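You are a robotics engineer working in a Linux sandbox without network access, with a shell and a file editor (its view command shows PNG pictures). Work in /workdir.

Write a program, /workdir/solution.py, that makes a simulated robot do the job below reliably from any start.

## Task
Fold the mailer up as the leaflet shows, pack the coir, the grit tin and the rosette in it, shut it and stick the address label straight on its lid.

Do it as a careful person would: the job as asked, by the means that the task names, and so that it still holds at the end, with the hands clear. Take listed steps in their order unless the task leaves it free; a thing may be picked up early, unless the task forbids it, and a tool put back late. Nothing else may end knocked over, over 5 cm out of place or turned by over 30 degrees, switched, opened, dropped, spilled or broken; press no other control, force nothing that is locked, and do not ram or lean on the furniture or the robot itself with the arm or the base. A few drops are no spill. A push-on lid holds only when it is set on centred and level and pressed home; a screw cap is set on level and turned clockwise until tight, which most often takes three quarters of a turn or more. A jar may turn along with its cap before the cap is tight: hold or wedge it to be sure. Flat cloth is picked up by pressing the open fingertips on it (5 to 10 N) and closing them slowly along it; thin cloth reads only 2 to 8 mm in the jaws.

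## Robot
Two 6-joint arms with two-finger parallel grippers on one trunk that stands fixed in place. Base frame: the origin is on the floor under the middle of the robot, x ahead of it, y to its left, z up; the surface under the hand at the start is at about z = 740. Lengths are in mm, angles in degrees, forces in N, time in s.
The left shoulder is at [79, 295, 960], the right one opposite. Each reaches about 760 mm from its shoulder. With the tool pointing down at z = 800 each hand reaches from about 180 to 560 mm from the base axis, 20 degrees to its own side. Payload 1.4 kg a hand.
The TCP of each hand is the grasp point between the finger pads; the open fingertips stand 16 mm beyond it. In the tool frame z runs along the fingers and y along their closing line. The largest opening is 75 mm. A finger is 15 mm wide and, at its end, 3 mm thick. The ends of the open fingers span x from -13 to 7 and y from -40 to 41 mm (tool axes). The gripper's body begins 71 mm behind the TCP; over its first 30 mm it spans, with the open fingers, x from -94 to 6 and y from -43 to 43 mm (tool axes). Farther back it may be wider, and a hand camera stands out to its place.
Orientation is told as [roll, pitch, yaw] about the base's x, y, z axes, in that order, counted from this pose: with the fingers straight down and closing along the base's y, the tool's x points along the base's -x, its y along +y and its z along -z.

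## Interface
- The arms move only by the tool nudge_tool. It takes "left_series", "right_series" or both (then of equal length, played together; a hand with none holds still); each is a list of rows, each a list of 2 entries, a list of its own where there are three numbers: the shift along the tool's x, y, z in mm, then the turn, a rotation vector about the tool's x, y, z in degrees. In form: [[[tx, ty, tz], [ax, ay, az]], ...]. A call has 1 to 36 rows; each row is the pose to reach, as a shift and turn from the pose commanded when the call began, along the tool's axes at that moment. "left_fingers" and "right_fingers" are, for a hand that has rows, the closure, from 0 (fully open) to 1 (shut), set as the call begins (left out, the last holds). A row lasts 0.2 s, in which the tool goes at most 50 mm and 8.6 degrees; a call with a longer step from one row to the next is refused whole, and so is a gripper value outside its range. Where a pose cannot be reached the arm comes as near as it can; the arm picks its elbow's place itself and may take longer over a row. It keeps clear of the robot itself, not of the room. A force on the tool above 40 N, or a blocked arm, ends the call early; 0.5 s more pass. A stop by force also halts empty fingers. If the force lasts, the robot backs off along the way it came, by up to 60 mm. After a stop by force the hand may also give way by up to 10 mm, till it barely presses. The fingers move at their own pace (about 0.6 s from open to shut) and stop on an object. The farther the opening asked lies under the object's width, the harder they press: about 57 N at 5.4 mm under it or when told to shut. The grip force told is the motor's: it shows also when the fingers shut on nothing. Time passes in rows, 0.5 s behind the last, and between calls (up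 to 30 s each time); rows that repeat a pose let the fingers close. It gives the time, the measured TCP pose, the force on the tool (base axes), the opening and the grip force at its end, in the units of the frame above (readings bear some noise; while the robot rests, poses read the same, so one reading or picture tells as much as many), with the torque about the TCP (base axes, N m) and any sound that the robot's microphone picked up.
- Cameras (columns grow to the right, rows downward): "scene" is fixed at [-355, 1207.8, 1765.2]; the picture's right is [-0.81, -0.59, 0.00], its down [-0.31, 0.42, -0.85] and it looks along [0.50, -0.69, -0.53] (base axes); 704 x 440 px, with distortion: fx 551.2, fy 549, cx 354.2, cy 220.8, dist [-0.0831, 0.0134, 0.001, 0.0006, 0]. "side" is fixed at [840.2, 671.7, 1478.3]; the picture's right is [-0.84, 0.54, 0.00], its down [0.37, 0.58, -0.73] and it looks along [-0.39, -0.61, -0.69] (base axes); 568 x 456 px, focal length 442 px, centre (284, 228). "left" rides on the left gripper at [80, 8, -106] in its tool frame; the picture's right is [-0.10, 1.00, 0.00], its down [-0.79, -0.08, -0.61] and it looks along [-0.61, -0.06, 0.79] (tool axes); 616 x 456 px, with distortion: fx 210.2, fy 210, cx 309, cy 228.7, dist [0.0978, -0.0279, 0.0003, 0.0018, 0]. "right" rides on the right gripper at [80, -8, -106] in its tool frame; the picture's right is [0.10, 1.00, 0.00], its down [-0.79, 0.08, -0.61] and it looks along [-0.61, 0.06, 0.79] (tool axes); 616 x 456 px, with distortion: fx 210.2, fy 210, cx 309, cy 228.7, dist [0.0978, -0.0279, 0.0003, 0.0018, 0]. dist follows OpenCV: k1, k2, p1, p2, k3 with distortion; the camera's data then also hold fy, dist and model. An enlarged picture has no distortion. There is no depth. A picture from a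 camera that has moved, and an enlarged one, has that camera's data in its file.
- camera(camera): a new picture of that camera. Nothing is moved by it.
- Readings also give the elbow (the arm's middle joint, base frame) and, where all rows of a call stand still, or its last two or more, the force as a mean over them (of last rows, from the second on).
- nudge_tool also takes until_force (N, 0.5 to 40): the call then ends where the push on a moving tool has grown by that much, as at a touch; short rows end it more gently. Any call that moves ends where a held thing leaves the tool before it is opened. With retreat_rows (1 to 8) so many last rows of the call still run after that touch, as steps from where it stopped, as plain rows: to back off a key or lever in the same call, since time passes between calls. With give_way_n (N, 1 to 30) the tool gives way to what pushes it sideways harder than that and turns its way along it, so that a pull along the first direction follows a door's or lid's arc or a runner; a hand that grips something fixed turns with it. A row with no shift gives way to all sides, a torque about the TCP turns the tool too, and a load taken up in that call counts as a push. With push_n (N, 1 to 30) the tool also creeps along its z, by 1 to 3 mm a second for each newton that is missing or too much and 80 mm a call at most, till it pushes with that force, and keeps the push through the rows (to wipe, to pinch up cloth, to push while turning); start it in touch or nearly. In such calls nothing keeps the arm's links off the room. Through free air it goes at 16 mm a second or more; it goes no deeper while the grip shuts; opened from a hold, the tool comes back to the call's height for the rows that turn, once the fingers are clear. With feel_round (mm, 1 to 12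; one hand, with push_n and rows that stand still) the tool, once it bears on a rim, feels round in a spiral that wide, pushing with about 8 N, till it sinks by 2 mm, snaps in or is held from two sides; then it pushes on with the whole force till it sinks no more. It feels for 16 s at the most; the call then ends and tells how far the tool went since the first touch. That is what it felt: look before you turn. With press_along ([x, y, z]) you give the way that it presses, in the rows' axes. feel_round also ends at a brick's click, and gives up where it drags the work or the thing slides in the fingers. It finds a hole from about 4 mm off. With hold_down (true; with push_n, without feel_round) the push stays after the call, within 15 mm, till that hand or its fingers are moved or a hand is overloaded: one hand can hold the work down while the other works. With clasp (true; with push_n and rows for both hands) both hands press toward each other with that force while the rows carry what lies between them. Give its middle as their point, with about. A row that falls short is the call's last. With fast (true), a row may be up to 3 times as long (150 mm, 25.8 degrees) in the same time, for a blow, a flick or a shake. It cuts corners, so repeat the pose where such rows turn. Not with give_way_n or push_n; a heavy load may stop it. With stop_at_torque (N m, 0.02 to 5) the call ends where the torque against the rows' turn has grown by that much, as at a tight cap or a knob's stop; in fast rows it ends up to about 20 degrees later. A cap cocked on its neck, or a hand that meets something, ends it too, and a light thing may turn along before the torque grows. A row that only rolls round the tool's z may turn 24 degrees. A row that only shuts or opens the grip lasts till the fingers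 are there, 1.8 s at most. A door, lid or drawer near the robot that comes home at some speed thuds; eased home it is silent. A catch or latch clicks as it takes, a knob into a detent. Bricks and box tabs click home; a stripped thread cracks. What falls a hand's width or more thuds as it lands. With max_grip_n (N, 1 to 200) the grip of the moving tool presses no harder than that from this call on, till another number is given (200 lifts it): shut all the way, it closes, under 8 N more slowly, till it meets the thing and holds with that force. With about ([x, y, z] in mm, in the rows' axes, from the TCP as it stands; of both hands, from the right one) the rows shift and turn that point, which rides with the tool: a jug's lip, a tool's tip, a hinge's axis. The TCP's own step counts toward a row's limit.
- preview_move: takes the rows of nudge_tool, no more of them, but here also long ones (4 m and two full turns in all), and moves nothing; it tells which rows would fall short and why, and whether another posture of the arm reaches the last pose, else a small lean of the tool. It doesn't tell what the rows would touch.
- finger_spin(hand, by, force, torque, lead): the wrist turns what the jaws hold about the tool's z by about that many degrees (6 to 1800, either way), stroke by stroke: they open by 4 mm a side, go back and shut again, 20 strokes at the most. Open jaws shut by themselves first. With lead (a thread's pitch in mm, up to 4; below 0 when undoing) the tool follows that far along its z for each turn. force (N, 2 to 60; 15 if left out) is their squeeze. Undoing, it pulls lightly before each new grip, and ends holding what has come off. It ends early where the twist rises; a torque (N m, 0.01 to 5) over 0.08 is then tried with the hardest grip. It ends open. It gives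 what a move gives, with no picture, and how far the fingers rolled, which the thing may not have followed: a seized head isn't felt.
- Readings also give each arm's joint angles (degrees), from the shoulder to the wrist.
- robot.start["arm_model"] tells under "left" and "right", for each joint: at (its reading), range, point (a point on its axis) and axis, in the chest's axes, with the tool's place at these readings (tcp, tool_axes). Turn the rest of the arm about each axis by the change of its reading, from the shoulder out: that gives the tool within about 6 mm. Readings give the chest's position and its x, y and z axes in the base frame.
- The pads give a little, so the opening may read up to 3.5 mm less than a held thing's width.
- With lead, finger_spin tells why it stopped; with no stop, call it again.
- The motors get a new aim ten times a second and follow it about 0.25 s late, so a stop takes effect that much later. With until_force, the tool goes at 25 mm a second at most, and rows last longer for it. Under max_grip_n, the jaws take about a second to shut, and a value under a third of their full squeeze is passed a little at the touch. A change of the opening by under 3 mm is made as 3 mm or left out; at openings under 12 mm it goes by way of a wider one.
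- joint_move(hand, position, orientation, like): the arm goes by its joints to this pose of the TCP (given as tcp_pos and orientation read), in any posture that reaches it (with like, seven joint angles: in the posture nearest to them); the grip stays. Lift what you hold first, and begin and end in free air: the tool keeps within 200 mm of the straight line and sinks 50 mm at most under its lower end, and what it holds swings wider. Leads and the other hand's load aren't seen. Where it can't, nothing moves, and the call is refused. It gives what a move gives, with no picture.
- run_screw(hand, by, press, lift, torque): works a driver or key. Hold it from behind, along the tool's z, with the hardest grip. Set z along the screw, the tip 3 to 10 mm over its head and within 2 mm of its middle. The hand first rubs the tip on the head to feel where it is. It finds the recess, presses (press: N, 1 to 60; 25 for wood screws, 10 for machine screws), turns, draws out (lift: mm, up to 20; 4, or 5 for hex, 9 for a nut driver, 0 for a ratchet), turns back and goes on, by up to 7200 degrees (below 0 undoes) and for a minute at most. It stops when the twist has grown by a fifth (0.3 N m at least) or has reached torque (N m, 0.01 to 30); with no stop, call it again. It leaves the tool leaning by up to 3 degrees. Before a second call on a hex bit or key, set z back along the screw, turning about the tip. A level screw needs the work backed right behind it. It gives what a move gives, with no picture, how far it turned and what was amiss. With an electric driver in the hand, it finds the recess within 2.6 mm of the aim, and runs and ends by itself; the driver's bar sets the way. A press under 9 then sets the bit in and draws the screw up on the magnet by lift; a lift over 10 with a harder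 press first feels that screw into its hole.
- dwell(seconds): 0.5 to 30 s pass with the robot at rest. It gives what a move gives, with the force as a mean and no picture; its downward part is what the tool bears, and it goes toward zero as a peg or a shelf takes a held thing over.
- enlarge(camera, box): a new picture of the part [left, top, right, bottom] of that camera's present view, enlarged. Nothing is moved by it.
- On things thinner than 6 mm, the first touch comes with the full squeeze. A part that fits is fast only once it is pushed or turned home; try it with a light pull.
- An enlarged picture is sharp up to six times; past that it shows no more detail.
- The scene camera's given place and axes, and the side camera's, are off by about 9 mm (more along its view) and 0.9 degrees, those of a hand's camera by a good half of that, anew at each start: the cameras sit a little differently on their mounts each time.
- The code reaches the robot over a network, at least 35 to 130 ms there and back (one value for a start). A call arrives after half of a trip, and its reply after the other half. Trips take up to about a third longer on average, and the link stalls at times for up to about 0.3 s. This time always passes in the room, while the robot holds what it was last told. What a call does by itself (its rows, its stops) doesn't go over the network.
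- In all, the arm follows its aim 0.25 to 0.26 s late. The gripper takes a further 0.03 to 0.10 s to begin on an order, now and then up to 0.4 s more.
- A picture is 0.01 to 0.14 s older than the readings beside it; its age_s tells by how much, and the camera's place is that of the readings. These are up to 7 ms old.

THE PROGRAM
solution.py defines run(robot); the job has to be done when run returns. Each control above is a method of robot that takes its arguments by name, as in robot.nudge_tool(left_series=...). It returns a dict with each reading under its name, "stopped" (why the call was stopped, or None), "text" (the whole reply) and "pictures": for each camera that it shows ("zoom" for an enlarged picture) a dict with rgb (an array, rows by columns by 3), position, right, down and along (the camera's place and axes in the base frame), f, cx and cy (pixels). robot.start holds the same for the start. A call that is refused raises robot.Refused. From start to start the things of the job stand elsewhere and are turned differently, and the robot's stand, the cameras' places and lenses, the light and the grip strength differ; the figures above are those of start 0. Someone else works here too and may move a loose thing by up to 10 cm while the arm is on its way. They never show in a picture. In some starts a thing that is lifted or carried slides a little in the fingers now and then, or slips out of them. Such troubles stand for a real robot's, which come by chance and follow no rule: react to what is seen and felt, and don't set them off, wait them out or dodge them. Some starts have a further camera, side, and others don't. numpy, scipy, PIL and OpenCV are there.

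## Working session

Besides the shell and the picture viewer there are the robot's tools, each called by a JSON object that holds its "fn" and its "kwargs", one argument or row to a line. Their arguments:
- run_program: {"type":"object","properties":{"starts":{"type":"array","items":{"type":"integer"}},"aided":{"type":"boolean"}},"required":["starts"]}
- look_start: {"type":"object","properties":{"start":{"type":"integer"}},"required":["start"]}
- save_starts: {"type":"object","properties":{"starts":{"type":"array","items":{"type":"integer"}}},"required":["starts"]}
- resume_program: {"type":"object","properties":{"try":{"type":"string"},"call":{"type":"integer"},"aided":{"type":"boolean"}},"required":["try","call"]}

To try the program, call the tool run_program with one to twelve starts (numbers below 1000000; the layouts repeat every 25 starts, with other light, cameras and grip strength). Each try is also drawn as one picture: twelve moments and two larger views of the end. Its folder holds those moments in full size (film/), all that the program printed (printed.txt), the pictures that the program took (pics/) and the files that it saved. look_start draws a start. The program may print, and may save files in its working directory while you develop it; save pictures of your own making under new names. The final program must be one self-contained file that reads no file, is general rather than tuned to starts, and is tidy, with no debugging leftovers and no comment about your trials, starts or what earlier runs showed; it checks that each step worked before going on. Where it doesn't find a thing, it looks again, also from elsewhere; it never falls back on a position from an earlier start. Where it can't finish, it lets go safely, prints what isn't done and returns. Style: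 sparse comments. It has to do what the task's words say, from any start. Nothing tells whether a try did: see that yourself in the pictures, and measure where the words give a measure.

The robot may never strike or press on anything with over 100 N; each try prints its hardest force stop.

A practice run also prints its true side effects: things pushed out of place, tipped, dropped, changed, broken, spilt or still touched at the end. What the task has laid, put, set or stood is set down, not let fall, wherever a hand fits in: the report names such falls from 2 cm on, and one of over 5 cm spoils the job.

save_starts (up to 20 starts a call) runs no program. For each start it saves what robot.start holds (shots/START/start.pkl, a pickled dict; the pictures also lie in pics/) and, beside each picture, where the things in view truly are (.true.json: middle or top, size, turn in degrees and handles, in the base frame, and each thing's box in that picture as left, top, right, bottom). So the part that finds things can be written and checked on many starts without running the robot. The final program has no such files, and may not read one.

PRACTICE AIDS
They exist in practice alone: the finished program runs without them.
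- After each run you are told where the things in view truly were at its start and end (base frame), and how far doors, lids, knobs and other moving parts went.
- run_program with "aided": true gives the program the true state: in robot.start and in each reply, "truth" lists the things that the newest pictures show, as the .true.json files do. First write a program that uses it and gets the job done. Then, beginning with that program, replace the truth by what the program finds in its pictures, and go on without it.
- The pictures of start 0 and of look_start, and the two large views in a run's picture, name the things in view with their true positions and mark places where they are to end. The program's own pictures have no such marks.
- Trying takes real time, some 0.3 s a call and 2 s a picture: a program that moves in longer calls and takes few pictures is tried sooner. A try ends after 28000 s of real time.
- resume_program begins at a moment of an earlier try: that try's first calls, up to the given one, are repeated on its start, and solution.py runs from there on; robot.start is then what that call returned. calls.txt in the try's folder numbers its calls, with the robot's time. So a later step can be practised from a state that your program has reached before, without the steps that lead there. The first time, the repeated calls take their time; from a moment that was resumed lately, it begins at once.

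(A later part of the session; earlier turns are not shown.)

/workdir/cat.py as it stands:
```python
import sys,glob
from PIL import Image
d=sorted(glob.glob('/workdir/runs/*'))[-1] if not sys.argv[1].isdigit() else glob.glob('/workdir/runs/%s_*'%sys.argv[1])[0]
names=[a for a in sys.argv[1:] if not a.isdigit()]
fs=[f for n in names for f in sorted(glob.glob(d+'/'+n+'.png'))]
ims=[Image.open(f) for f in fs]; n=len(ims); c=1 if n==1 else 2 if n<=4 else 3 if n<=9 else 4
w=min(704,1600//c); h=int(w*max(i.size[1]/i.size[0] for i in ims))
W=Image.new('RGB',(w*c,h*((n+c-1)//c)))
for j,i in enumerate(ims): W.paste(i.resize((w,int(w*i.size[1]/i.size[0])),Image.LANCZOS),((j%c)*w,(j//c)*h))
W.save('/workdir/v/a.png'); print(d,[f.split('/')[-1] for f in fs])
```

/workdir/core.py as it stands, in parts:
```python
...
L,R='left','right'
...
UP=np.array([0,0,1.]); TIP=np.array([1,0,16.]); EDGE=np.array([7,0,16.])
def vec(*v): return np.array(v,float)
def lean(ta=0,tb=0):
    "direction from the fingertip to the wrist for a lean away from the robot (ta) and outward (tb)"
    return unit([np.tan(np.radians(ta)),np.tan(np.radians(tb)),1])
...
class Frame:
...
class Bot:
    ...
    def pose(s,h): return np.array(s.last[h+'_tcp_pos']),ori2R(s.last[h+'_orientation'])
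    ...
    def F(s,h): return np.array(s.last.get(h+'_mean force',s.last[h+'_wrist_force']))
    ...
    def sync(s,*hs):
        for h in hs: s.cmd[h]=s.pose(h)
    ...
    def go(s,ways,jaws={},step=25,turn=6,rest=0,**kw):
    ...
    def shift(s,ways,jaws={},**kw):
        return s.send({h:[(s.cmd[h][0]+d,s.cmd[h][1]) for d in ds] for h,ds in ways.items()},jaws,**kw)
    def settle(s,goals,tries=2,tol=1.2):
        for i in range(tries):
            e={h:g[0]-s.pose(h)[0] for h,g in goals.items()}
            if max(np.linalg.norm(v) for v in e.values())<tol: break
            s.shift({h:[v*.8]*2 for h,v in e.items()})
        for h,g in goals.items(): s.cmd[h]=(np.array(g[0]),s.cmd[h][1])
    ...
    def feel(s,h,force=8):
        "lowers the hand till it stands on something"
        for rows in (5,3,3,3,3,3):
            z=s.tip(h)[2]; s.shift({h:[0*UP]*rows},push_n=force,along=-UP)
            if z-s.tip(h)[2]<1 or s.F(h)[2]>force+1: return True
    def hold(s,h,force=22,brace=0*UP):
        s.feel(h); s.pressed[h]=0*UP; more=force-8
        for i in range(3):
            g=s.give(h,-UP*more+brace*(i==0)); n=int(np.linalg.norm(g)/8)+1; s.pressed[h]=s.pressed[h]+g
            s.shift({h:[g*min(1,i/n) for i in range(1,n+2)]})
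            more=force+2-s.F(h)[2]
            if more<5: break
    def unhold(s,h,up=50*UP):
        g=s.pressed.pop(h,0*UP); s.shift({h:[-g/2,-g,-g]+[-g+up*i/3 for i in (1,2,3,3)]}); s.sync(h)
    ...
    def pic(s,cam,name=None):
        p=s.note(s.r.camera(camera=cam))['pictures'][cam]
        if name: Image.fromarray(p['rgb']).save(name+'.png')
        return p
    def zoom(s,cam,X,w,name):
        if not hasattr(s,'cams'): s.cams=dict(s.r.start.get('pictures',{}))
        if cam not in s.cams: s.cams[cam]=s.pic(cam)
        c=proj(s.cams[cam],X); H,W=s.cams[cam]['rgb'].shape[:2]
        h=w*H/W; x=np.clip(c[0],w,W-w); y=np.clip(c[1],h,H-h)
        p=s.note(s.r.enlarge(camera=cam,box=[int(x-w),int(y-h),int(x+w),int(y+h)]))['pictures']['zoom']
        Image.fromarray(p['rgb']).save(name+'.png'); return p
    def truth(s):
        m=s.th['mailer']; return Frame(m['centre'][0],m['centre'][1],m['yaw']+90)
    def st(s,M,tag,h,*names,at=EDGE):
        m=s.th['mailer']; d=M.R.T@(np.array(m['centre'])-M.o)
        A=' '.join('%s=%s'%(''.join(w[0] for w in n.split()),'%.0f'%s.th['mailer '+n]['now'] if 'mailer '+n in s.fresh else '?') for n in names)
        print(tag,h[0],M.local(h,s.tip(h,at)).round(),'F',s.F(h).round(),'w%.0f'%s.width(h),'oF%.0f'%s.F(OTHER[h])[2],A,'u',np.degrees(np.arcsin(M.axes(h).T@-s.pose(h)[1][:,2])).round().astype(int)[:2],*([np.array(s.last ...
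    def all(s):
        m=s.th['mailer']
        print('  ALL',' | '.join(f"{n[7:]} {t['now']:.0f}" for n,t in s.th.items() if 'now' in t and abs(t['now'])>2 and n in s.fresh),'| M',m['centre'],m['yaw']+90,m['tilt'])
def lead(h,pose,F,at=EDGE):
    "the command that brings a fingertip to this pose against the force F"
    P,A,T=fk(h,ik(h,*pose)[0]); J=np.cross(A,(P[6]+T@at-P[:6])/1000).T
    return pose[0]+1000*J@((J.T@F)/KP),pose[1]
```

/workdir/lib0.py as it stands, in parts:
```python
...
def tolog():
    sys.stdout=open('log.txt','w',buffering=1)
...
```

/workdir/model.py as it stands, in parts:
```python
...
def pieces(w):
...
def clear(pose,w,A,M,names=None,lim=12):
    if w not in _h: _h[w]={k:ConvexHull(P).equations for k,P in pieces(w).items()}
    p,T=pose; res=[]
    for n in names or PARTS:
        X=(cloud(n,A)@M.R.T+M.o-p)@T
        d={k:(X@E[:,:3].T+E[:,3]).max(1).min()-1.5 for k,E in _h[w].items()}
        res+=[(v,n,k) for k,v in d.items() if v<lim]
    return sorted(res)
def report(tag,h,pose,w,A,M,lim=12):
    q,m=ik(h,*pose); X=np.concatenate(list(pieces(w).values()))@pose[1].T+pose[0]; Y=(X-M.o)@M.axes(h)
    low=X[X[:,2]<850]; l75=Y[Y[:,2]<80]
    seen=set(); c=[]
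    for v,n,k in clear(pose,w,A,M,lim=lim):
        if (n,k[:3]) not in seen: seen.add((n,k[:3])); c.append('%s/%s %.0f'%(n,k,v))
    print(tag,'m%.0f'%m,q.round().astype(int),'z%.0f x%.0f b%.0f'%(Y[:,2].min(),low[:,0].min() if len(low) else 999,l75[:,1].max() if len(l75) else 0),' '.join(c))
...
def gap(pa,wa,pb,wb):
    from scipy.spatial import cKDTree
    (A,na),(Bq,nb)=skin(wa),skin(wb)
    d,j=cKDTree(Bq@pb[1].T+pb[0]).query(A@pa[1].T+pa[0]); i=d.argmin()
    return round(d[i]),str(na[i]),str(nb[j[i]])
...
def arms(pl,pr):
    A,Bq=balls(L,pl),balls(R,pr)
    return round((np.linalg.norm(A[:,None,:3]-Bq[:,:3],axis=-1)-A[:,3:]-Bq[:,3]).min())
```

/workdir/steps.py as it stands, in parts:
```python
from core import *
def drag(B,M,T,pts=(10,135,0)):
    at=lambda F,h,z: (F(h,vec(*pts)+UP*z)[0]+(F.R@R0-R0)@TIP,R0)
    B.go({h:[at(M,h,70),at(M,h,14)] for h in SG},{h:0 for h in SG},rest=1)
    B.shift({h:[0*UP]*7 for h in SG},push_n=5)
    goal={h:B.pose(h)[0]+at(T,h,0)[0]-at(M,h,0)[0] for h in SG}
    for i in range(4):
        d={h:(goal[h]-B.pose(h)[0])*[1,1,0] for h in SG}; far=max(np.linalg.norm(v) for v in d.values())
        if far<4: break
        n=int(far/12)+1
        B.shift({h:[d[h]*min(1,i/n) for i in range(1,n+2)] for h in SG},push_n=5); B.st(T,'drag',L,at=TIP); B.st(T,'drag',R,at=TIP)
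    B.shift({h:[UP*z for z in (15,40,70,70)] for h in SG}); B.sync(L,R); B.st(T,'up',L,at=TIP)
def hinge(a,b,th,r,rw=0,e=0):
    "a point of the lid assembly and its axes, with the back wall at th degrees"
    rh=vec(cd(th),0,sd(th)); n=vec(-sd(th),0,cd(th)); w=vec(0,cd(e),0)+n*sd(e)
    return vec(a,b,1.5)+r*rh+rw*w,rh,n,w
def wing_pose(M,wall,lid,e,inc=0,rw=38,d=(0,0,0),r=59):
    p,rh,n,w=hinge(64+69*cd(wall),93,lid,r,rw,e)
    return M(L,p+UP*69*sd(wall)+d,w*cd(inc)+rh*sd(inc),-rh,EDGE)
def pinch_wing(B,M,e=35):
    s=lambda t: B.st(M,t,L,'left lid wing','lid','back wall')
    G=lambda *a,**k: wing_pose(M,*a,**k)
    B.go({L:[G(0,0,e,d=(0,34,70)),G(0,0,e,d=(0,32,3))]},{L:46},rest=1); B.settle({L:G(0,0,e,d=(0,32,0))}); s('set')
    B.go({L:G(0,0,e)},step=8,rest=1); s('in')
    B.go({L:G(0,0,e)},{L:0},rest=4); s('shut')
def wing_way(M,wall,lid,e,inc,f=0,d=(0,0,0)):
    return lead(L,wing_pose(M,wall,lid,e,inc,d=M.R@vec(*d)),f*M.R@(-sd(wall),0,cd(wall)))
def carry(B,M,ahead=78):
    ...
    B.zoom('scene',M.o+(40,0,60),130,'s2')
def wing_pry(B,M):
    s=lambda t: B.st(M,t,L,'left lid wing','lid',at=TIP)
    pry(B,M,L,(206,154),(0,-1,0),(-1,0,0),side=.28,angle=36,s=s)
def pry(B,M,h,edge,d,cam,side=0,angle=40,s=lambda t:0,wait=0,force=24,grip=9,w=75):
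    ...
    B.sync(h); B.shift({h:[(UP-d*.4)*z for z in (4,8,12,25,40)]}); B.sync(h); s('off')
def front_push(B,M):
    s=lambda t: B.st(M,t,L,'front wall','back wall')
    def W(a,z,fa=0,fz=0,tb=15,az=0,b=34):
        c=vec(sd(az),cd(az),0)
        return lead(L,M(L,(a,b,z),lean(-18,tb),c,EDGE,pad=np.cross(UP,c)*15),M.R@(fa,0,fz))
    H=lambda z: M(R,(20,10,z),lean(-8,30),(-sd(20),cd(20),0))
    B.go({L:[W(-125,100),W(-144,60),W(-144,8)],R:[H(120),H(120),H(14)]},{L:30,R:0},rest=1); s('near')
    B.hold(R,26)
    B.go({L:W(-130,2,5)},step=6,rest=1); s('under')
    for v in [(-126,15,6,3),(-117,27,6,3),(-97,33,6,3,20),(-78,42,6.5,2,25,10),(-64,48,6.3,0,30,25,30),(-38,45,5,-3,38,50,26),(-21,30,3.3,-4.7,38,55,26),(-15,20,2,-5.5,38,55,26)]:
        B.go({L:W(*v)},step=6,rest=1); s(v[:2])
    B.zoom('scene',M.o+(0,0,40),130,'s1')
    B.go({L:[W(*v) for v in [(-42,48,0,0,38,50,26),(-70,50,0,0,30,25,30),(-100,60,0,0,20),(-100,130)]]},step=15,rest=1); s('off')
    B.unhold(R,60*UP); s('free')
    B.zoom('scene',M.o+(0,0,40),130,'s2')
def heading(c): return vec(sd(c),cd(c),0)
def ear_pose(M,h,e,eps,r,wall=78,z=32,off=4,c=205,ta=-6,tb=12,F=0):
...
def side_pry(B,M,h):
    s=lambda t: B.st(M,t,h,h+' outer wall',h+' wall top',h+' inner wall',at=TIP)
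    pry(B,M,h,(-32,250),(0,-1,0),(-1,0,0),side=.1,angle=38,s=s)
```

```bash
cd /workdir && python3 - <<'E'
s=open('steps.py').read()
i=s.index('def wing_way'); j=s.index('def wing_pry')
s=s[:i]+'''def carry(B,M,ahead=80):
    s=lambda t: B.st(M,t,L,'left lid wing','lid','back wall','left back ear')
    G=lambda th,e,inc=0,**k: wing_pose(M,th,th,e,inc,**k)
    H=lambda z: M(R,(-35,35,z),lean(-20,10),(0,1,0))
    B.go({R:[H(90),H(14)]},{R:0},rest=1); B.hold(R,22); s('held')
    B.go({L:[G(*v) for v in [(12,33),(25,30),(45,26,3),(70,20,10),(90,15,22),(70,16,20),(46,18,16)]]},step=12,rest=1); s('rest')
    B.unhold(R,30*UP); s('free')
    M=Frame(*(M.o+M.R@(ahead,0,0))[:2],M.yaw)
    B.go({L:G(46,18,16),R:H(40)},step=15); s('moved')
    B.go({R:H(14)},rest=1); B.hold(R,22); s('held')
    B.go({L:[G(*v) for v in [(70,16,22),(90,10,30),(104,0,32)]]+[G(106,0,32,d=(0,0,-10))]},step=12,rest=1); s(106)
    B.unhold(R,M.R@(-12,-10,25)); s('free')
    P=lambda a,b,z: M(R,(a,b,z),lean(-3,5),heading(0))
    B.go({R:[M(R,(-55,120,60),lean(-20,10),heading(0)),M(R,(-45,210,130),lean(-14,8),heading(0))]}); s('away')
    B.go({L:[G(125,-5,32,d=(0,0,-10)),G(144,-10,32,d=(0,0,-10))],R:P(40,220,130)},step=16,rest=1); s(142)
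    return M
def flatten(B,M0):
    M=B.truth(); s=lambda t: B.st(M0,t,L,'left lid wing','lid','back wall','left back ear'); r=lambda t: B.st(M,t,R,'back wall','lid','right back ear',at=TIP)
    G=lambda wall,lid,e=-10,inc=32,**k: wing_pose(M0,wall,lid,e,inc,**k)
    P=lambda a,b,z: M(R,(a,b,z),lean(3,5),heading(0))
    B.go({R:[P(22,50,110),P(22,50,56)]},rest=1); s('on'); r('on')
    for th,f in ((142,3),(156,7),(167,6),(173,6),(178,5)):
        B.go({L:G(min(th,167),140,d=(6,0,-6)),R:lead(R,P(64+57*cd(th),50,2+60*sd(th)),M.R@(-f,0,-2*f),TIP)},step=5,rest=1); r(th)
    B.zoom('scene',M.o+(40,0,60),130,'s1')
    B.go({L:[G(142,140,d=(0,0,-6))],R:[P(20,50,60),P(30,70,110),P(90,230,130)]},rest=1); s('off')
    B.go({L:[G(120,116,-4,d=(0,0,-4)),G(98,90,4,d=(0,0,-3))]},step=12,rest=1); s('up')
    p,T=B.cmd[L]; B.go({L:(p,T)},{L:36},rest=2); B.go({L:(p-T[:,2]*45,T)},step=15,rest=1); s('off')
    B.zoom('scene',M.o+(40,0,60),130,'s2')
'''+s[j:]
i=s.index('def drag'); j=s.index('def hinge')
s=s[:i]+'''def drag(B,M,T,pts=(10,135,0)):
    at=lambda F,h,z: (F(h,vec(*pts)+UP*z)[0]+(F.R@R0-R0)@TIP,R0)
    B.go({h:[at(M,h,70),at(M,h,14)] for h in SG},{h:0 for h in SG},rest=1)
    for h in SG: B.feel(h)
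    goal={h:B.pose(h)[0]+at(T,h,0)[0]-at(M,h,0)[0] for h in SG}
    for i in range(4):
        d={h:(goal[h]-B.pose(h)[0])*[1,1,0] for h in SG}; far=max(np.linalg.norm(v) for v in d.values())
        if far<4: break
        n=int(far/12)+1
        B.shift({h:[d[h]*min(1,i/n) for i in range(1,n+2)] for h in SG},push_n=6); B.st(T,'drag',L,at=TIP)
    B.sync(L,R); B.shift({h:[UP*z for z in (4,15,40,70,70)] for h in SG}); B.sync(L,R); B.st(T,'up',L,at=TIP)
'''+s[j:]
s+='''def front_pry(B,M):
    s=lambda t: B.st(M,t,L,'front wall',at=TIP)
    pry(B,M,L,(-133.5,22),(1,0,0),(0,1,0),side=.12,angle=34,s=s)
def park(B,*hs):
    B.go({h:[(B.cmd[h][0]*[1,1,0]+UP*max(900,B.cmd[h][0][2]),B.cmd[h][1]),(vec(300,SG[h]*300,930),R0)] for h in hs},step=40,turn=8)
'''
open('steps.py','w').write(s)
E
cat > solution.py <<'E'
import sys; sys.path.insert(0,'/workdir')
from steps import *
def run(robot):
    tolog(); B=Bot(robot)
    drag(B,B.truth(),Frame(372,62,0)); park(B,R)
    front_pry(B,B.truth()); side_pry(B,B.truth(),L); park(B,L); side_pry(B,B.truth(),R); B.all()
    drag(B,B.truth(),Frame(325,70,2)); park(B,R)
    wing_pry(B,B.truth()); M=B.truth(); pinch_wing(B,M); M=carry(B,M); flatten(B,M); park(B,L,R); B.pic('scene'); B.all()
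E
```

```text
(no output)
```

{"fn": "run_program", "kwargs": {
  "starts": [15],
  "aided": true
}}

```text
start 15: the program ran to its end; ended at 222 s after 106 calls; force stops 0; side effects: none; picture: runs/078_start15/film.png
truly, at the start (base frame, mm): mailer middle [368.0, 19.0, 741.0], turned -91.0 degrees; coir middle [482.0, 425.0, 760.0], turned -83.0 degrees; mailer inside top [372.0, 19.0, 743.0], turned -91.0 degrees; grit tin middle [398.0, 415.0, 760.0], turned -83.0 degrees; rosette middle [315.0, 407.0, 766.0], turned -83.0 degrees; address label middle [375.0, -320.0, 815.0], turned -100.0 degrees; mailer right front ear middle [269.0, -109.0, 741.0], turned to -0.0 degrees (shut 90.0, open 0.0); mailer front wall middle [269.0, 20.0, 741.0], turned to 0.0 degrees (shut 90.0, open 0.0); mailer right outer wall middle [366.0, -119.0, 741.0], turned to 0.0 degrees (shut 90.0, open 0.0); mailer right wall top middle [365.0, -157.0, 741.0], turned to 0.0 degrees (shut 90.0, open 0.0); mailer right inner wall middle [365.0, -194.0, 741.0], turned to 0.0 degrees (shut 90.0, open 0.0); mailer left front ear middle [272.0, 149.0, 741.0], turned to -0.0 degrees (shut 90.0, open 0.0); mailer right back ear middle [463.0, -111.0, 741.0], turned to 0.0 degrees (shut 90.0, open 0.0); mailer back wall middle [466.0, 18.0, 741.0], turned to -0.0 degrees (shut 90.0, open 0.0); mailer left outer wall middle [369.0, 157.0, 741.0], turned to 0.0 degrees (shut 90.0, open 0.0); goods board middle [398.0, 415.0, 744.0], turned -83.0 degrees
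truly, at the end (base frame, mm): mailer middle [411.0, 53.0, 741.0], turned -87.0 degrees; coir middle [482.0, 425.0, 760.0], turned -83.0 degrees; mailer inside top [415.0, 54.0, 743.0], turned -87.0 degrees; grit tin middle [398.0, 415.0, 760.0], turned -83.0 degrees; rosette middle [315.0, 407.0, 766.0], turned -83.0 degrees; address label middle [375.0, -320.0, 815.0], turned -100.0 degrees; label feeder middle [412.0, -327.0, 777.0], turned -100.0 degrees; mailer left inner wall middle [401.0, 265.0, 750.0], turned to 13.3 degrees (shut 90.0, open 0.0); mailer left front ear middle [308.0, 178.0, 749.0], turned to 0.0 degrees (shut 90.0, open 0.0); mailer left lid wing middle [472.0, 174.0, 874.0], turned to 4.3 degrees (shut 90.0, open 0.0); mailer left wall top middle [403.0, 229.0, 742.0], turned to 0.4 degrees (shut 90.0, open 0.0); goods board middle [398.0, 415.0, 744.0], turned -83.0 degrees; mailer left outer wall middle [404.0, 191.0, 742.0], turned to 0.1 degrees (shut 90.0, open 0.0); mailer right inner wall middle [420.0, -159.0, 746.0], turned to 6.4 degrees (shut 90.0, open 0.0); mailer left back ear middle [484.0, 181.0, 775.0], turned to -31.4 degrees (shut 90.0, open 0.0); mailer right wall top middle [418.0, -122.0, 742.0], turned to 0.5 degrees (shut 90.0, open 0.0)
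truly, parts that move: mailer right front ear turns from 90 (shut) to 0 (open) degrees: -0 at the start, -0 to 1.4 on the way, 1.1 at the end; mailer front wall turns from 90 (shut) to 0 (open) degrees: 0 at the start, 0 to 36.9 on the way, 12.6 at the end; mailer right outer wall turns from 90 (shut) to 0 (open) degrees: 0 at the start, -0.1 to 1.7 on the way, 0.2 at the end; mailer right wall top turns from 90 (shut) to 0 (open) degrees: 0 at the start, -0.2 to 0.5 on the way, 0.5 at the end; mailer right inner wall turns from 90 (shut) to 0 (open) degrees: 0 at the start, 0 to 6.4 on the way, 6.4 at the end; mailer left front ear turns from 90 (shut) to 0 (open) degrees: -0 at the start, -0 to -0 on the way, 0 at the end; mailer right back ear turns from 90 (shut) to 0 (open) degrees: 0 at the start, -58.2 to 0.3 on the way, -31.4 at the end; mailer back wall turns from 90 (shut) to 0 (open) degrees: -0 at the start, -0.1 to 157.6 on the way, 157.6 at the end
```

```bash
cd /workdir && ./lg | grep -v '^\(down\|slid\|eased\|pressed\|open\)'; python3 cat.py 's*'
```

```text
drag l [  8. 119.   2.] F [ 2. -6.  8.] w0 oF8  u [1 4] M -4 -23 1 r-1 t0
drag l [  8. 131.   1.] F [ 3. -7.  8.] w0 oF9  u [1 5] M -3 -13 1 r0 t0
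up l [ 10. 143.  65.] F [ 1.  0. -5.] w0 oF-3  u [0 0] M -3 -12 2 r-1 t0
 -0.01 0.05 0.10 1.04shut l [-92.  27.   0.] F [-7. -4. 23.] w74 oF-1 fw=0 u [-1  6] M 0 0 1 r0 t0
roll l [-89.  26.  24.] F [ 3. -2. 28.] w72 oF-0 fw=37 u [34  6] M 0 0 1 r0 t0
  SHORT left  (row 1: the arm can't take that pose from this posture; short by 0.0 mm and 3.0 degrees)
off l [-97.  23.  42.] F [ 6. -3. -3.] w75 oF-0 fw=13 u [34  7] M -1 1 2 r0 t0
 -0.07 0.05 0.32 0.99shut l [-35. 208.  -1.] F [ 0.  8. 24.] w73 oF-0 low=-0 lwt=1 liw=0 u [-5  1] M 0 -3 2 r1 t0
roll l [-36. 207.  24.] F [ 0. -6. 30.] w71 oF-0 low=-0 lwt=5 liw=37 u [ -6 -39] M -1 -3 2 r1 t0
off l [-34. 217.  45.] F [ 4. -3. -2.] w75 oF-0 low=-0 lwt=0 liw=13 u [ -6 -37] M -2 -0 2 r1 t0
 -0.21 0.26 0.91shut r [-38. 204.   0.] F [ 3. -8. 25.] w71 oF-1 row=-0 rwt=-0 riw=0 u [-4  2] M 0 0 2 r-1 t0
roll r [-39. 198.  11.] F [ 1.  6. 18.] w47 oF-1 row=-0 rwt=-0 riw=6 u [ -4 -35] M -3 -6 2 r1 t0
off r [-37. 216.  36.] F [ 4.  4. -2.] w75 oF-0 row=0 rwt=-0 riw=6 u [ -6 -34] M -4 -9 2 r1 t0
  ALL front wall 13 | right inner wall 6 | left inner wall 13 | M [362.0, 42.0, 742.0] 1.0 0
drag l [ 27. 123.   1.] F [ 6. -2.  9.] w0 oF7  u [-3  3] M 20 -18 1 r-1 t0
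drag l [ 10. 135.   1.] F [ 4. -3.  8.] w0 oF9  u [-3  3] M 8 -9 1 r-1 t0
up l [ -3. 142.  67.] F [ 0.  1. -4.] w0 oF-4  u [1 1] M 6 -7 2 r-1 t0
 -0.10 0.14 0.48 1.03shut l [203. 115.  -3.] F [-7.  8. 24.] w71 oF-1 llw=0 l=0 u [-14   1] M 0 0 2 r0 t0
roll l [207. 118.  21.] F [-7. -2. 21.] w56 oF-0 llw=42 l=0 u [-17 -38] M 0 0 2 r0 t0
off l [204. 130.  30.] F [10. -6. -2.] w75 oF0 llw=19 l=0 u [-15 -34] M 0 0 2 r0 t0
set l [192. 155.  23.] F [-10.  -3.   3.] w46 oF-0 llw=19 l=0 bw=-0 u [ 0 55] M 0 0 2 r0 t0
in l [191. 126.  22.] F [11.  7. -0.] w46 oF-1 llw=19 l=0 bw=-0 u [ 1 55] M 0 0 2 r0 t0
shut l [191. 121.  26.] F [10.  3. -2.] w2 oF-0 llw=33 l=0 bw=-0 u [ 0 57] M -2 -1 1 r-1 t0
held l [191. 121.  26.] F [ 4.  1. -1.] w2 oF22 llw=33 l=1 bw=0 lbe=0 u [ 0 57] M -2 -1 1 r-1 t0
rest l [144. 131. 100.] F [-8. -4.  1.] w2 oF18 llw=18 l=5 bw=45 lbe=0 u [-1 66] M 3 -2 1 r-2 t0
free l [144. 131. 101.] F [-7. -3.  0.] w2 oF-4 llw=18 l=4 bw=45 lbe=0 u [-1 66] M 4 -2 2 r-1 t0
moved l [142. 129.  97.] F [ 4. -0. -3.] w2 oF2 llw=18 l=3 bw=46 lbe=0 u [-1 66] M 29 -1 6 r0 t4
held l [143. 129. 101.] F [1. 1. 0.] w2 oF21 llw=18 l=3 bw=46 lbe=0 u [-1 66] M 9 -4 1 r0 t0
106 l [ 33. 131. 117.] F [ 6.  6. -3.] w2 oF22 llw=2 l=? bw=108 lbe=0 u [-10  59] M 9 -6 4 r0 t2
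free l [ 29. 130. 116.] F [ 5.  2. -1.] w2 oF-3 llw=-0 l=5 bw=103 lbe=0 u [-9 59] M 2 -11 3 r2 t1
away l [ 29. 130. 116.] F [ 4.  2. -1.] w2 oF-3 llw=-1 l=5 bw=? lbe=0 u [-9 59] M 1 -11 3 r2 t1
142 l [-40. 125.  76.] F [-1.  2.  6.] w2 oF1 llw=-8 l=10 bw=? lbe=-2 u [-19  59] M -17 -17 2 r0 t0
on l [-40. 125.  76.] F [-0.  1.  5.] w2 oF3 llw=-8 l=10 bw=136 lbe=-2 u [-19  59] M -17 -17 2 r1 t0
on r [22. 51. 60.] F [-1. -0.  3.] w0 oF5 bw=136 l=10 rbe=-2 u [3 4] M 0 0 2 r1 t0
142 r [14. 53. 44.] F [ 3.  3. 11.] w0 oF-6 bw=140 l=1 rbe=-7 u [2 4] M 3 1 2 r0 t0
156 r [ 7. 54. 34.] F [ 4. -1. 24.] w0 oF7 bw=146 l=-5 rbe=-20 u [-2  3] M 3 -0 1 r0 t0
167 r [ 4. 56. 28.] F [ 2. -1. 28.] w0 oF9 bw=150 l=-6 rbe=-31 u [-1  3] M 5 -1 1 r-1 t0
173 r [ 2. 57. 23.] F [ 4. -0. 30.] w0 oF4 bw=153 l=-9 rbe=-42 u [-1  3] M 5 -1 1 r-1 t0
178 r [ 1. 58. 19.] F [ 0. -1. 30.] w0 oF0 bw=157 l=-14 rbe=-56 u [0 2] M 5 -1 1 r-1 t0
off l [-32. 126.  85.] F [ 1. -1. -4.] w2 oF-3 llw=-9 l=-0 bw=? lbe=-31 u [-18  58] M -7 -16 8 r0 t6
up l [ 52. 131. 128.] F [-7. -2. -0.] w2 oF-3 llw=4 l=-2 bw=? lbe=-31 u [-4 59] M 2 -11 7 r0 t4
off l [ 49. 168. 151.] F [-6. -3. -0.] w36 oF-2 llw=4 l=? bw=? lbe=-31 u [-4 59] M -0 -11 1 r2 t0
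  ALL right inner wall 6 | left inner wall 13 | left back ear -31 | left lid wing 4 | M [411.0, 53.0, 741.0] 3.0 0
106 222.3 s camera
/workdir/runs/078_start15 ['s1.png', 's2.png']
```

```bash
cd /workdir && cat > t1.py <<'E'
from model import *
from steps import *
import itertools
M=Frame(411,53,3)
def W(a,z,fa=0,fz=0,tb=15,az=0,b=34):
    c=vec(sd(az),cd(az),0)
    return M(L,(a,b,z),lean(-18,tb),c,EDGE,pad=np.cross(UP,c)*15)
way=[(75,(-78,42,6.5,2,25,10)),(90,(-64,48,6.3,0,30,25,30)),(118,(-38,45,5,-3,38,50,26)),(142,(-21,30,3.3,-4.7,38,55,26))]
res=[]
for a,b,ta,tb,c in itertools.product((16,22),(10,25,40),(-8,-3),(15,22,30),(-20,-10,0)):
    H=M(R,(a,b,3),lean(ta,tb),heading(c))
    cl=min(min([(40,)]+clear(H,0,dict(back=91,front=th,be=-31),M,names=['back','lid','tuck','wingR','front','feR','beR'],lim=40)) for th in (90,105,120,142))
    g=min(gap(W(*v),30,H,0)[0] for _,v in way[1:]); ar=min(arms(W(*v),H) for _,v in way)
    res.append((round(min(cl[0],g-5,ar-12)),a,b,ta,tb,c,round(cl[0]),cl[1:],g,ar,round(ik(R,*H)[1])))
res.sort(reverse=True)
for r in res[:12]: print(r)
E
time python3 t1.py
```

```text
(2, 16, 40, -3, 30, 0, 2, ('front', 'body'), 13, 55, 56)
(1, 22, 40, -3, 30, 0, 1, ('back', 'body'), 16, 59, 54)
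(-1, 22, 40, -8, 30, 0, -1, ('front', 'body'), 10, 52, 63)
(-1, 22, 25, -3, 30, 0, 1, ('back', 'body'), 4, 49, 50)
(-1, 16, 40, -8, 30, 0, -1, ('front', 'fin+'), 6, 49, 64)
(-1, 16, 40, -8, 30, -10, -1, ('front', 'fin+'), 14, 55, 62)
(-2, 22, 40, -3, 22, 0, 1, ('lid', 'body'), 3, 46, 44)
(-3, 22, 25, -8, 30, 0, -1, ('front', 'body'), 2, 41, 59)
(-3, 16, 40, -8, 22, -10, 0, ('front', 'fin+'), 2, 38, 52)
(-3, 16, 25, -3, 30, 0, 2, ('front', 'body'), 2, 44, 53)
(-4, 22, 40, -3, 15, 0, 1, ('lid', 'body'), 1, 30, 35)
(-4, 22, 40, -8, 22, 0, 3, ('front', 'body'), 1, 36, 53)
real	0m7.529s
user	0m7.493s
sys	0m0.077s
```

```bash
cd /workdir && cat > t1.py <<'E'
from model import *
from steps import *
import itertools
M=Frame(411,53,3)
def W(th,r,ta,tb,az,b):
    c=vec(sd(az),cd(az),0); n=vec(-sd(th),0,-cd(th))
    return M(L,vec(-64-r*cd(th),b,1.5+r*sd(th))+n*3,lean(ta,tb),c,EDGE)
for hp in [(14,10,-1,8,0),(14,25,-1,12,0)]:
  a,b,ta,tb,c=hp; H=M(R,(a,b,3),lean(ta,tb),heading(c))
  for th in (90,105,120,142): report('H%d'%th,R,H,0,dict(back=91,front=th,be=-31),M)
  for th in (60,90,120,142,160):
    res=[]
    for ta,tb,az,b in itertools.product((-40,-30,-20),(10,25,38),(-30,0,25,50),(45,)):
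        P=W(th,50,ta,tb,az,b); m=ik(L,*P)[1]
        if m<3: continue
        cl=min([(40,)]+[v for v in clear(P,0,dict(back=91,front=th,be=-31,inner=12),M,names=['front','feL','base','outerL','innerL','beL','wingL'],lim=40) if not(v[1]=='front' and v[2][:3]=='tip')])
        g=gap(P,0,H,0)[0] if th<150 else 50; X=np.concatenate(list(pieces(0).values()))@P[1].T+P[0]
        res.append((round(min(cl[0]+8,g-5,m*2)),ta,tb,az,b,round(cl[0]),cl[1:],g,arms(P,H),round(m),round(X[X[:,2]<850,0].min())))
    res.sort(reverse=True); print(th,res[:3])
E
time python3 t1.py
```

```text
H90 m15 [ 45  66  53  55  85 -48] z2 x377 b27 base/tip+ -1 lid/body 6 back/body 8
H105 m15 [ 45  66  53  55  85 -48] z2 x377 b27 base/tip+ -1 lid/body 6 back/body 8
H120 m15 [ 45  66  53  55  85 -48] z2 x377 b27 base/tip+ -1 lid/body 6 back/body 8
H142 m15 [ 45  66  53  55  85 -48] z2 x377 b27 base/tip+ -1 front/fin+ 6 lid/body 6 back/body 8 front/tip+ 11
60 [(13, -40, 10, 50, 45, 5, ('front', 'fin+'), 74, 111, 27, 139), (13, -40, 10, 25, 45, 5, ('front', 'fin+'), 74, 93, 31, 192), (13, -40, 10, 0, 45, 5, ('front', 'fin+'), 73, 76, 32, 215)]
90 [(19, -40, 10, 50, 45, 11, ('front', 'fin+'), 49, 85, 29, 198), (19, -40, 10, 25, 45, 11, ('front', 'fin+'), 49, 68, 33, 216), (19, -40, 10, -30, 45, 11, ('front', 'fin+'), 39, 28, 37, 227)]
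120 [(25, -40, 25, 50, 45, 18, ('front', 'fin+'), 30, 63, 22, 220), (25, -40, 10, 50, 45, 19, ('front', 'fin+'), 30, 61, 32, 189), (24, -40, 38, 50, 45, 16, ('front', 'fin+'), 30, 67, 15, 218)]
142 [(16, -40, 25, 50, 45, 18, ('front', 'fin-'), 21, 49, 24, 200), (16, -40, 10, 50, 45, 19, ('base', 'tip+'), 21, 47, 32, 205), (15, -40, 38, 50, 45, 15, ('front', 'fin+'), 20, 53, 18, 199)]
160 [(22, -20, 10, 25, 45, 14, ('base', 'tip+'), 50, -12, 47, 280), (21, -20, 25, 50, 45, 13, ('base', 'tip+'), 50, 17, 18, 255), (21, -20, 25, -30, 45, 13, ('base', 'tip+'), 50, -35, 49, 284)]
H90 m26 [ 43  59  65  47  81 -50] z2 x379 b47 base/tip+ -1 lid/body 6 back/body 6
H105 m26 [ 43  59  65  47  81 -50] z2 x379 b47 base/tip+ -1 lid/body 6 back/body 6
H120 m26 [ 43  59  65  47  81 -50] z2 x379 b47 base/tip+ -1 lid/body 6 back/body 6
H142 m26 [ 43  59  65  47  81 -50] z2 x379 b47 base/tip+ -1 front/fin+ 5 lid/body 6 back/body 6 front/tip+ 11
60 [(13, -40, 10, 50, 45, 5, ('front', 'fin+'), 78, 112, 27, 139), (13, -40, 10, 25, 45, 5, ('front', 'fin+'), 78, 95, 31, 192), (13, -40, 10, 0, 45, 5, ('front', 'fin+'), 76, 78, 32, 215)]
90 [(19, -40, 10, 50, 45, 11, ('front', 'fin+'), 53, 85, 29, 198), (19, -40, 10, 25, 45, 11, ('front', 'fin+'), 52, 68, 33, 216), (19, -40, 10, -30, 45, 11, ('front', 'fin+'), 40, 30, 37, 227)]
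120 [(27, -40, 10, 50, 45, 19, ('front', 'fin+'), 33, 63, 32, 189), (26, -40, 25, 50, 45, 18, ('front', 'fin+'), 33, 68, 22, 220), (26, -40, 10, 25, 45, 19, ('front', 'fin+'), 31, 47, 35, 242)]
142 [(20, -40, 38, 50, 45, 15, ('front', 'fin+'), 25, 61, 18, 199), (19, -40, 38, 25, 45, 15, ('front', 'fin-'), 24, 51, 20, 242), (19, -40, 25, 50, 45, 18, ('front', 'fin-'), 24, 54, 24, 200)]
160 [(22, -20, 10, 25, 45, 14, ('base', 'tip+'), 50, -7, 47, 280), (21, -20, 25, 50, 45, 13, ('base', 'tip+'), 50, 29, 18, 255), (21, -20, 25, -30, 45, 13, ('base', 'tip+'), 50, -18, 49, 284)]
real	0m5.419s
user	0m5.466s
sys	0m0.052s
```

```bash
cd /workdir && ./lg 062 | tail -16
```

```text
wait l [-96.  21.  23.] F [ 3. -1. 26.] w65 oF-1 fw=35 u [34  7] M -2 2 1 r0 t0
open l [-99.  21.  26.] F [ 3. -2. 27.] w74 oF-1 fw=13 u [36  8] M -2 2 2 r0 t0
off l [-105.   21.   38.] F [ 6. -4. -2.] w75 oF-0 fw=13 u [32  7] M -3 2 1 r0 t0
near l [-130.   36.   14.] F [0. 1. 3.] w29 oF2 fw=13 bw=73 u [-17  14] M 0 0 1 r0 t0
under l [-107.   35.   11.] F [-6.  5.  2.] w30 oF28 fw=15 bw=73 u [-17  14] M 0 0 1 r0 t0
(-126, 15) l [-103.   35.   23.] F [-6. -1. -5.] w30 oF28 fw=25 bw=73 u [-15  14] M 0 0 1 r0 t0
(-117, 27) l [-96.  35.  34.] F [-6. -1. -5.] w30 oF28 fw=36 bw=73 u [-15  14] M 0 0 1 r0 t0
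(-97, 33) l [-84.  40.  39.] F [-4. -3. -2.] w30 oF25 fw=45 bw=73 u [-12  18] M 4 2 1 r-2 t0
(-78, 42) l [-58.  36.  51.] F [-0. -6. -2.] w30 oF26 fw=70 bw=73 u [-14  22] M 4 2 1 r-2 t0
(-64, 48) l [-52.  32.  54.] F [ 0. -4. -4.] w30 oF25 fw=77 bw=73 u [-12  27] M 4 2 1 r-2 t0
(-38, 45) l [-32.  27.  51.] F [-3.  1.  5.] w30 oF26 fw=106 bw=73 u [-13  35] M 4 2 1 r-2 t0
(-21, 30) l [-18.  20.  35.] F [-5.  0.  6.] w29 oF26 fw=132 bw=73 u [-13  38] M 4 2 1 r-2 t0
(-15, 20) l [-13.  20.  28.] F [-8.  6. 16.] w29 oF26 fw=144 bw=73 u [-14  38] M 4 2 1 r-2 t0
off l [-84.  31. 134.] F [-0.  2. -3.] w29 oF26 fw=75 bw=73 u [-18  15] M 4 3 1 r-2 t0
free l [-85.  32. 135.] F [-0.  1. -3.] w29 oF-4 fw=75 bw=73 u [-18  15] M 5 4 1 r-2 t0
73 180.3 s enlarge
```

```bash
cd /workdir && python3 - <<'E'
s=open('steps.py').read()
i=s.index('def front_push'); j=s.index('def heading')
s=s[:i]+'''def front_pose(M,th,r,f,ta,tb=12,az=35,b=42):
    n=vec(sd(th),0,cd(th))
    return lead(L,M(L,vec(-64-r*cd(th),b,1.5+r*sd(th))-n*3,lean(ta,tb),heading(az),EDGE),M.R@n*f)
def front_push(B,M):
    s=lambda t: B.st(M,t,L,'front wall','back wall','left front ear')
    W=lambda a,z,fa=0,fz=0: lead(L,M(L,(a,34,z),lean(-18,15),heading(0),EDGE,pad=(-15,0,0)),M.R@(fa,0,fz))
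    H=lambda a,z: M(R,(a,25,z),lean(-1,12),heading(0))
    B.go({L:[W(-125,100),W(-144,60),W(-144,8)],R:[H(-30,130),H(5,80),H(15,14)]},{L:30,R:0},rest=1); B.settle({L:W(-144,3)}); s('near')
    B.hold(R,26); B.st(M,'held',R,'back wall',at=TIP)
    B.go({L:W(-130,2,5)},step=6,rest=1); s('under')
    B.go({L:[W(*v) for v in [(-126,15,6,3),(-117,27,6,3),(-97,35,6,3),(-74,44,6.5,2)]]},step=6,rest=1); s('up')
    B.go({L:[W(-105,50),W(-112,75),W(-138,70)]},step=15); s('out')
    P=lambda *a,**k: front_pose(M,*a,**k)
    B.go({L:[P(25,85,0,-24,az=0),P(28,72,0,-24,az=0)]},{L:0},rest=1); s('behind')
    for w in [[(40,58,2,-25,12,5),(65,52,5,-30,12,15),(90,50,6,-36,12,25)],[(120,51,6,-38)],[(140,52,10,-38)],[(150,53,20,-36)],[(158,53,25,-34)],[(164,53,25,-34)]]:
        B.go({L:[P(*v) for v in w]},step=6,rest=1); s(w[-1][0])
    B.zoom('scene',M.o+(0,0,40),130,'s1')
    B.go({L:[P(150,53,8,-36),P(130,53,0,-38),P(90,55,0,-36,12,25),P(60,80,0,-30,12,10),P(70,140,0,-20,12,0)]},step=15,rest=1); s('off')
    B.unhold(R,M.R@(-15,0,100)); s('free')
    B.zoom('scene',M.o+(0,0,40),130,'s2')
'''+s[j:]
open('steps.py','w').write(s)
E
cat > solution.py <<'E'
import sys; sys.path.insert(0,'/workdir')
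from steps import *
def run(robot):
    tolog(); B=Bot(robot); B.pic('scene')
    front_push(B,B.truth()); park(B,L,R); B.pic('scene'); B.all()
E
```

```text
(no output)
```

{"fn": "resume_program", "kwargs": {
  "try": "078_start15",
  "call": 106,
  "aided": true
}}

```text
start 15: the program ran to its end; ended at 268 s after 27 calls; force stops 0; side effects: none; picture: runs/079_start15/film.png
truly, at the start (base frame, mm): mailer middle [368.0, 19.0, 741.0], turned -91.0 degrees; coir middle [482.0, 425.0, 760.0], turned -83.0 degrees; mailer inside top [372.0, 19.0, 743.0], turned -91.0 degrees; grit tin middle [398.0, 415.0, 760.0], turned -83.0 degrees; rosette middle [315.0, 407.0, 766.0], turned -83.0 degrees; address label middle [375.0, -320.0, 815.0], turned -100.0 degrees; mailer right front ear middle [269.0, -109.0, 741.0], turned to -0.0 degrees (shut 90.0, open 0.0); mailer front wall middle [269.0, 20.0, 741.0], turned to 0.0 degrees (shut 90.0, open 0.0); mailer right outer wall middle [366.0, -119.0, 741.0], turned to 0.0 degrees (shut 90.0, open 0.0); mailer right wall top middle [365.0, -157.0, 741.0], turned to 0.0 degrees (shut 90.0, open 0.0); mailer right inner wall middle [365.0, -194.0, 741.0], turned to 0.0 degrees (shut 90.0, open 0.0); mailer left front ear middle [272.0, 149.0, 741.0], turned to -0.0 degrees (shut 90.0, open 0.0); mailer right back ear middle [463.0, -111.0, 741.0], turned to 0.0 degrees (shut 90.0, open 0.0); mailer back wall middle [466.0, 18.0, 741.0], turned to -0.0 degrees (shut 90.0, open 0.0); mailer left outer wall middle [369.0, 157.0, 741.0], turned to 0.0 degrees (shut 90.0, open 0.0); goods board middle [398.0, 415.0, 744.0], turned -83.0 degrees
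truly, at the end (base frame, mm): mailer middle [417.0, 55.0, 742.0], turned -87.0 degrees; coir middle [482.0, 425.0, 760.0], turned -83.0 degrees; mailer inside top [421.0, 56.0, 743.0], turned -87.0 degrees; grit tin middle [398.0, 415.0, 760.0], turned -83.0 degrees; rosette middle [315.0, 407.0, 766.0], turned -83.0 degrees; address label middle [375.0, -320.0, 815.0], turned -100.0 degrees; label feeder middle [412.0, -327.0, 777.0], turned -100.0 degrees; mailer left inner wall middle [406.0, 267.0, 750.0], turned to 13.3 degrees (shut 90.0, open 0.0); mailer left front ear middle [314.0, 179.0, 749.0], turned to -0.2 degrees (shut 90.0, open 0.0); mailer left wall top middle [408.0, 231.0, 742.0], turned to 0.3 degrees (shut 90.0, open 0.0); goods board middle [398.0, 415.0, 744.0], turned -83.0 degrees; mailer left lid wing middle [504.0, 178.0, 870.0], turned to 4.2 degrees (shut 90.0, open 0.0); mailer left outer wall middle [410.0, 193.0, 742.0], turned to 0.0 degrees (shut 90.0, open 0.0); mailer right inner wall middle [428.0, -157.0, 746.0], turned to 6.4 degrees (shut 90.0, open 0.0); mailer left back ear middle [493.0, 185.0, 772.0], turned to -26.2 degrees (shut 90.0, open 0.0); mailer right front ear middle [328.0, -78.0, 749.0], turned to 0.4 degrees (shut 90.0, open 0.0)
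truly, parts that move: mailer right front ear turns from 90 (shut) to 0 (open) degrees: -0 at the start, -0 to 1.4 on the way, 0.4 at the end; mailer front wall turns from 90 (shut) to 0 (open) degrees: 0 at the start, 0 to 36.9 on the way, 13.2 at the end; mailer right outer wall turns from 90 (shut) to 0 (open) degrees: 0 at the start, -0.1 to 1.7 on the way, 0.1 at the end; mailer right wall top turns from 90 (shut) to 0 (open) degrees: 0 at the start, -0.2 to 0.5 on the way, 0.4 at the end; mailer right inner wall turns from 90 (shut) to 0 (open) degrees: 0 at the start, 0 to 6.4 on the way, 6.4 at the end; mailer left front ear turns from 90 (shut) to 0 (open) degrees: -0 at the start, -0.2 to -0 on the way, -0.2 at the end; mailer right back ear turns from 90 (shut) to 0 (open) degrees: 0 at the start, -58.2 to 0.3 on the way, -24.7 at the end; mailer back wall turns from 90 (shut) to 0 (open) degrees: -0 at the start, -0.1 to 157.6 on the way, 78.9 at the end
```

```bash
cd /workdir && ./lg; python3 cat.py 's*'
```

```text
  STOP stopped in row 23 (right hand): the arm was blocked; the commanded pose is now the measured one
near l [-132.   38.    8.] F [-2.  4.  2.] w30 oF-2 fw=11 bw=79 lfe=0 u [-15  11] M 1 -0 2 r0 t0
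held r [47. 11.  5.] F [-1. -1. 26.] w0 oF2 bw=79 u [-12  19] M 5 2 1 r0 t0
under l [-106.   35.   11.] F [-0. -0. -1.] w30 oF26 fw=11 bw=79 lfe=0 u [-16  12] M 6 2 1 r0 t0
  SHORT left  (row 8: the arm would meet the other arm; short by 6.0 mm and 0.0 degrees)
up l [-97.  35.  32.] F [-4. -1. -5.] w30 oF26 fw=29 bw=79 lfe=0 u [-14  13] M 6 2 2 r0 t0
out l [-114.   30.   79.] F [ 3. -4. -2.] w30 oF27 fw=13 bw=81 lfe=-0 u [-19  16] M 6 2 1 r0 t0
behind l [-119.   40.   35.] F [-2.  2.  3.] w0 oF27 fw=13 bw=81 lfe=-0 u [-26  12] M 6 2 1 r0 t0
90 l [-49.  38.  66.] F [-0. -0.  4.] w0 oF26 fw=13 bw=81 lfe=-0 u [-37  10] M 6 2 1 r0 t0
120 l [-28.  40.  57.] F [-2.  0.  2.] w0 oF26 fw=13 bw=81 lfe=-0 u [-40  10] M 6 2 1 r0 t0
140 l [-15.  42.  45.] F [-3.  2.  4.] w0 oF26 fw=13 bw=81 lfe=-0 u [-40   9] M 6 2 1 r0 t0
150 l [-16.  43.  29.] F [-2.  2.  2.] w0 oF26 fw=13 bw=81 lfe=-0 u [-38  10] M 6 2 1 r0 t0
158 l [-19.  44.  14.] F [-0. -1.  3.] w0 oF26 fw=13 bw=81 lfe=-0 u [-37  10] M 6 2 1 r0 t0
164 l [-21.  45.   3.] F [-0. -0.  4.] w0 oF25 fw=13 bw=81 lfe=-0 u [-37  10] M 6 2 1 r0 t0
off l [-104.   39.  136.] F [-0. -0. -4.] w0 oF26 fw=13 bw=81 lfe=? u [-23  12] M 6 2 1 r0 t0
free l [-104.   39.  137.] F [ 0. -1. -3.] w0 oF-3 fw=13 bw=79 lfe=-0 u [-23  12] M 6 2 2 r0 t0
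  ALL left inner wall 13 | left lid wing 4 | right inner wall 6 | left back ear -26 | M [417.0, 55.0, 742.0] 3.0 0
133 267.8 s camera
/workdir/runs/079_start15 ['s1.png', 's2.png']
```

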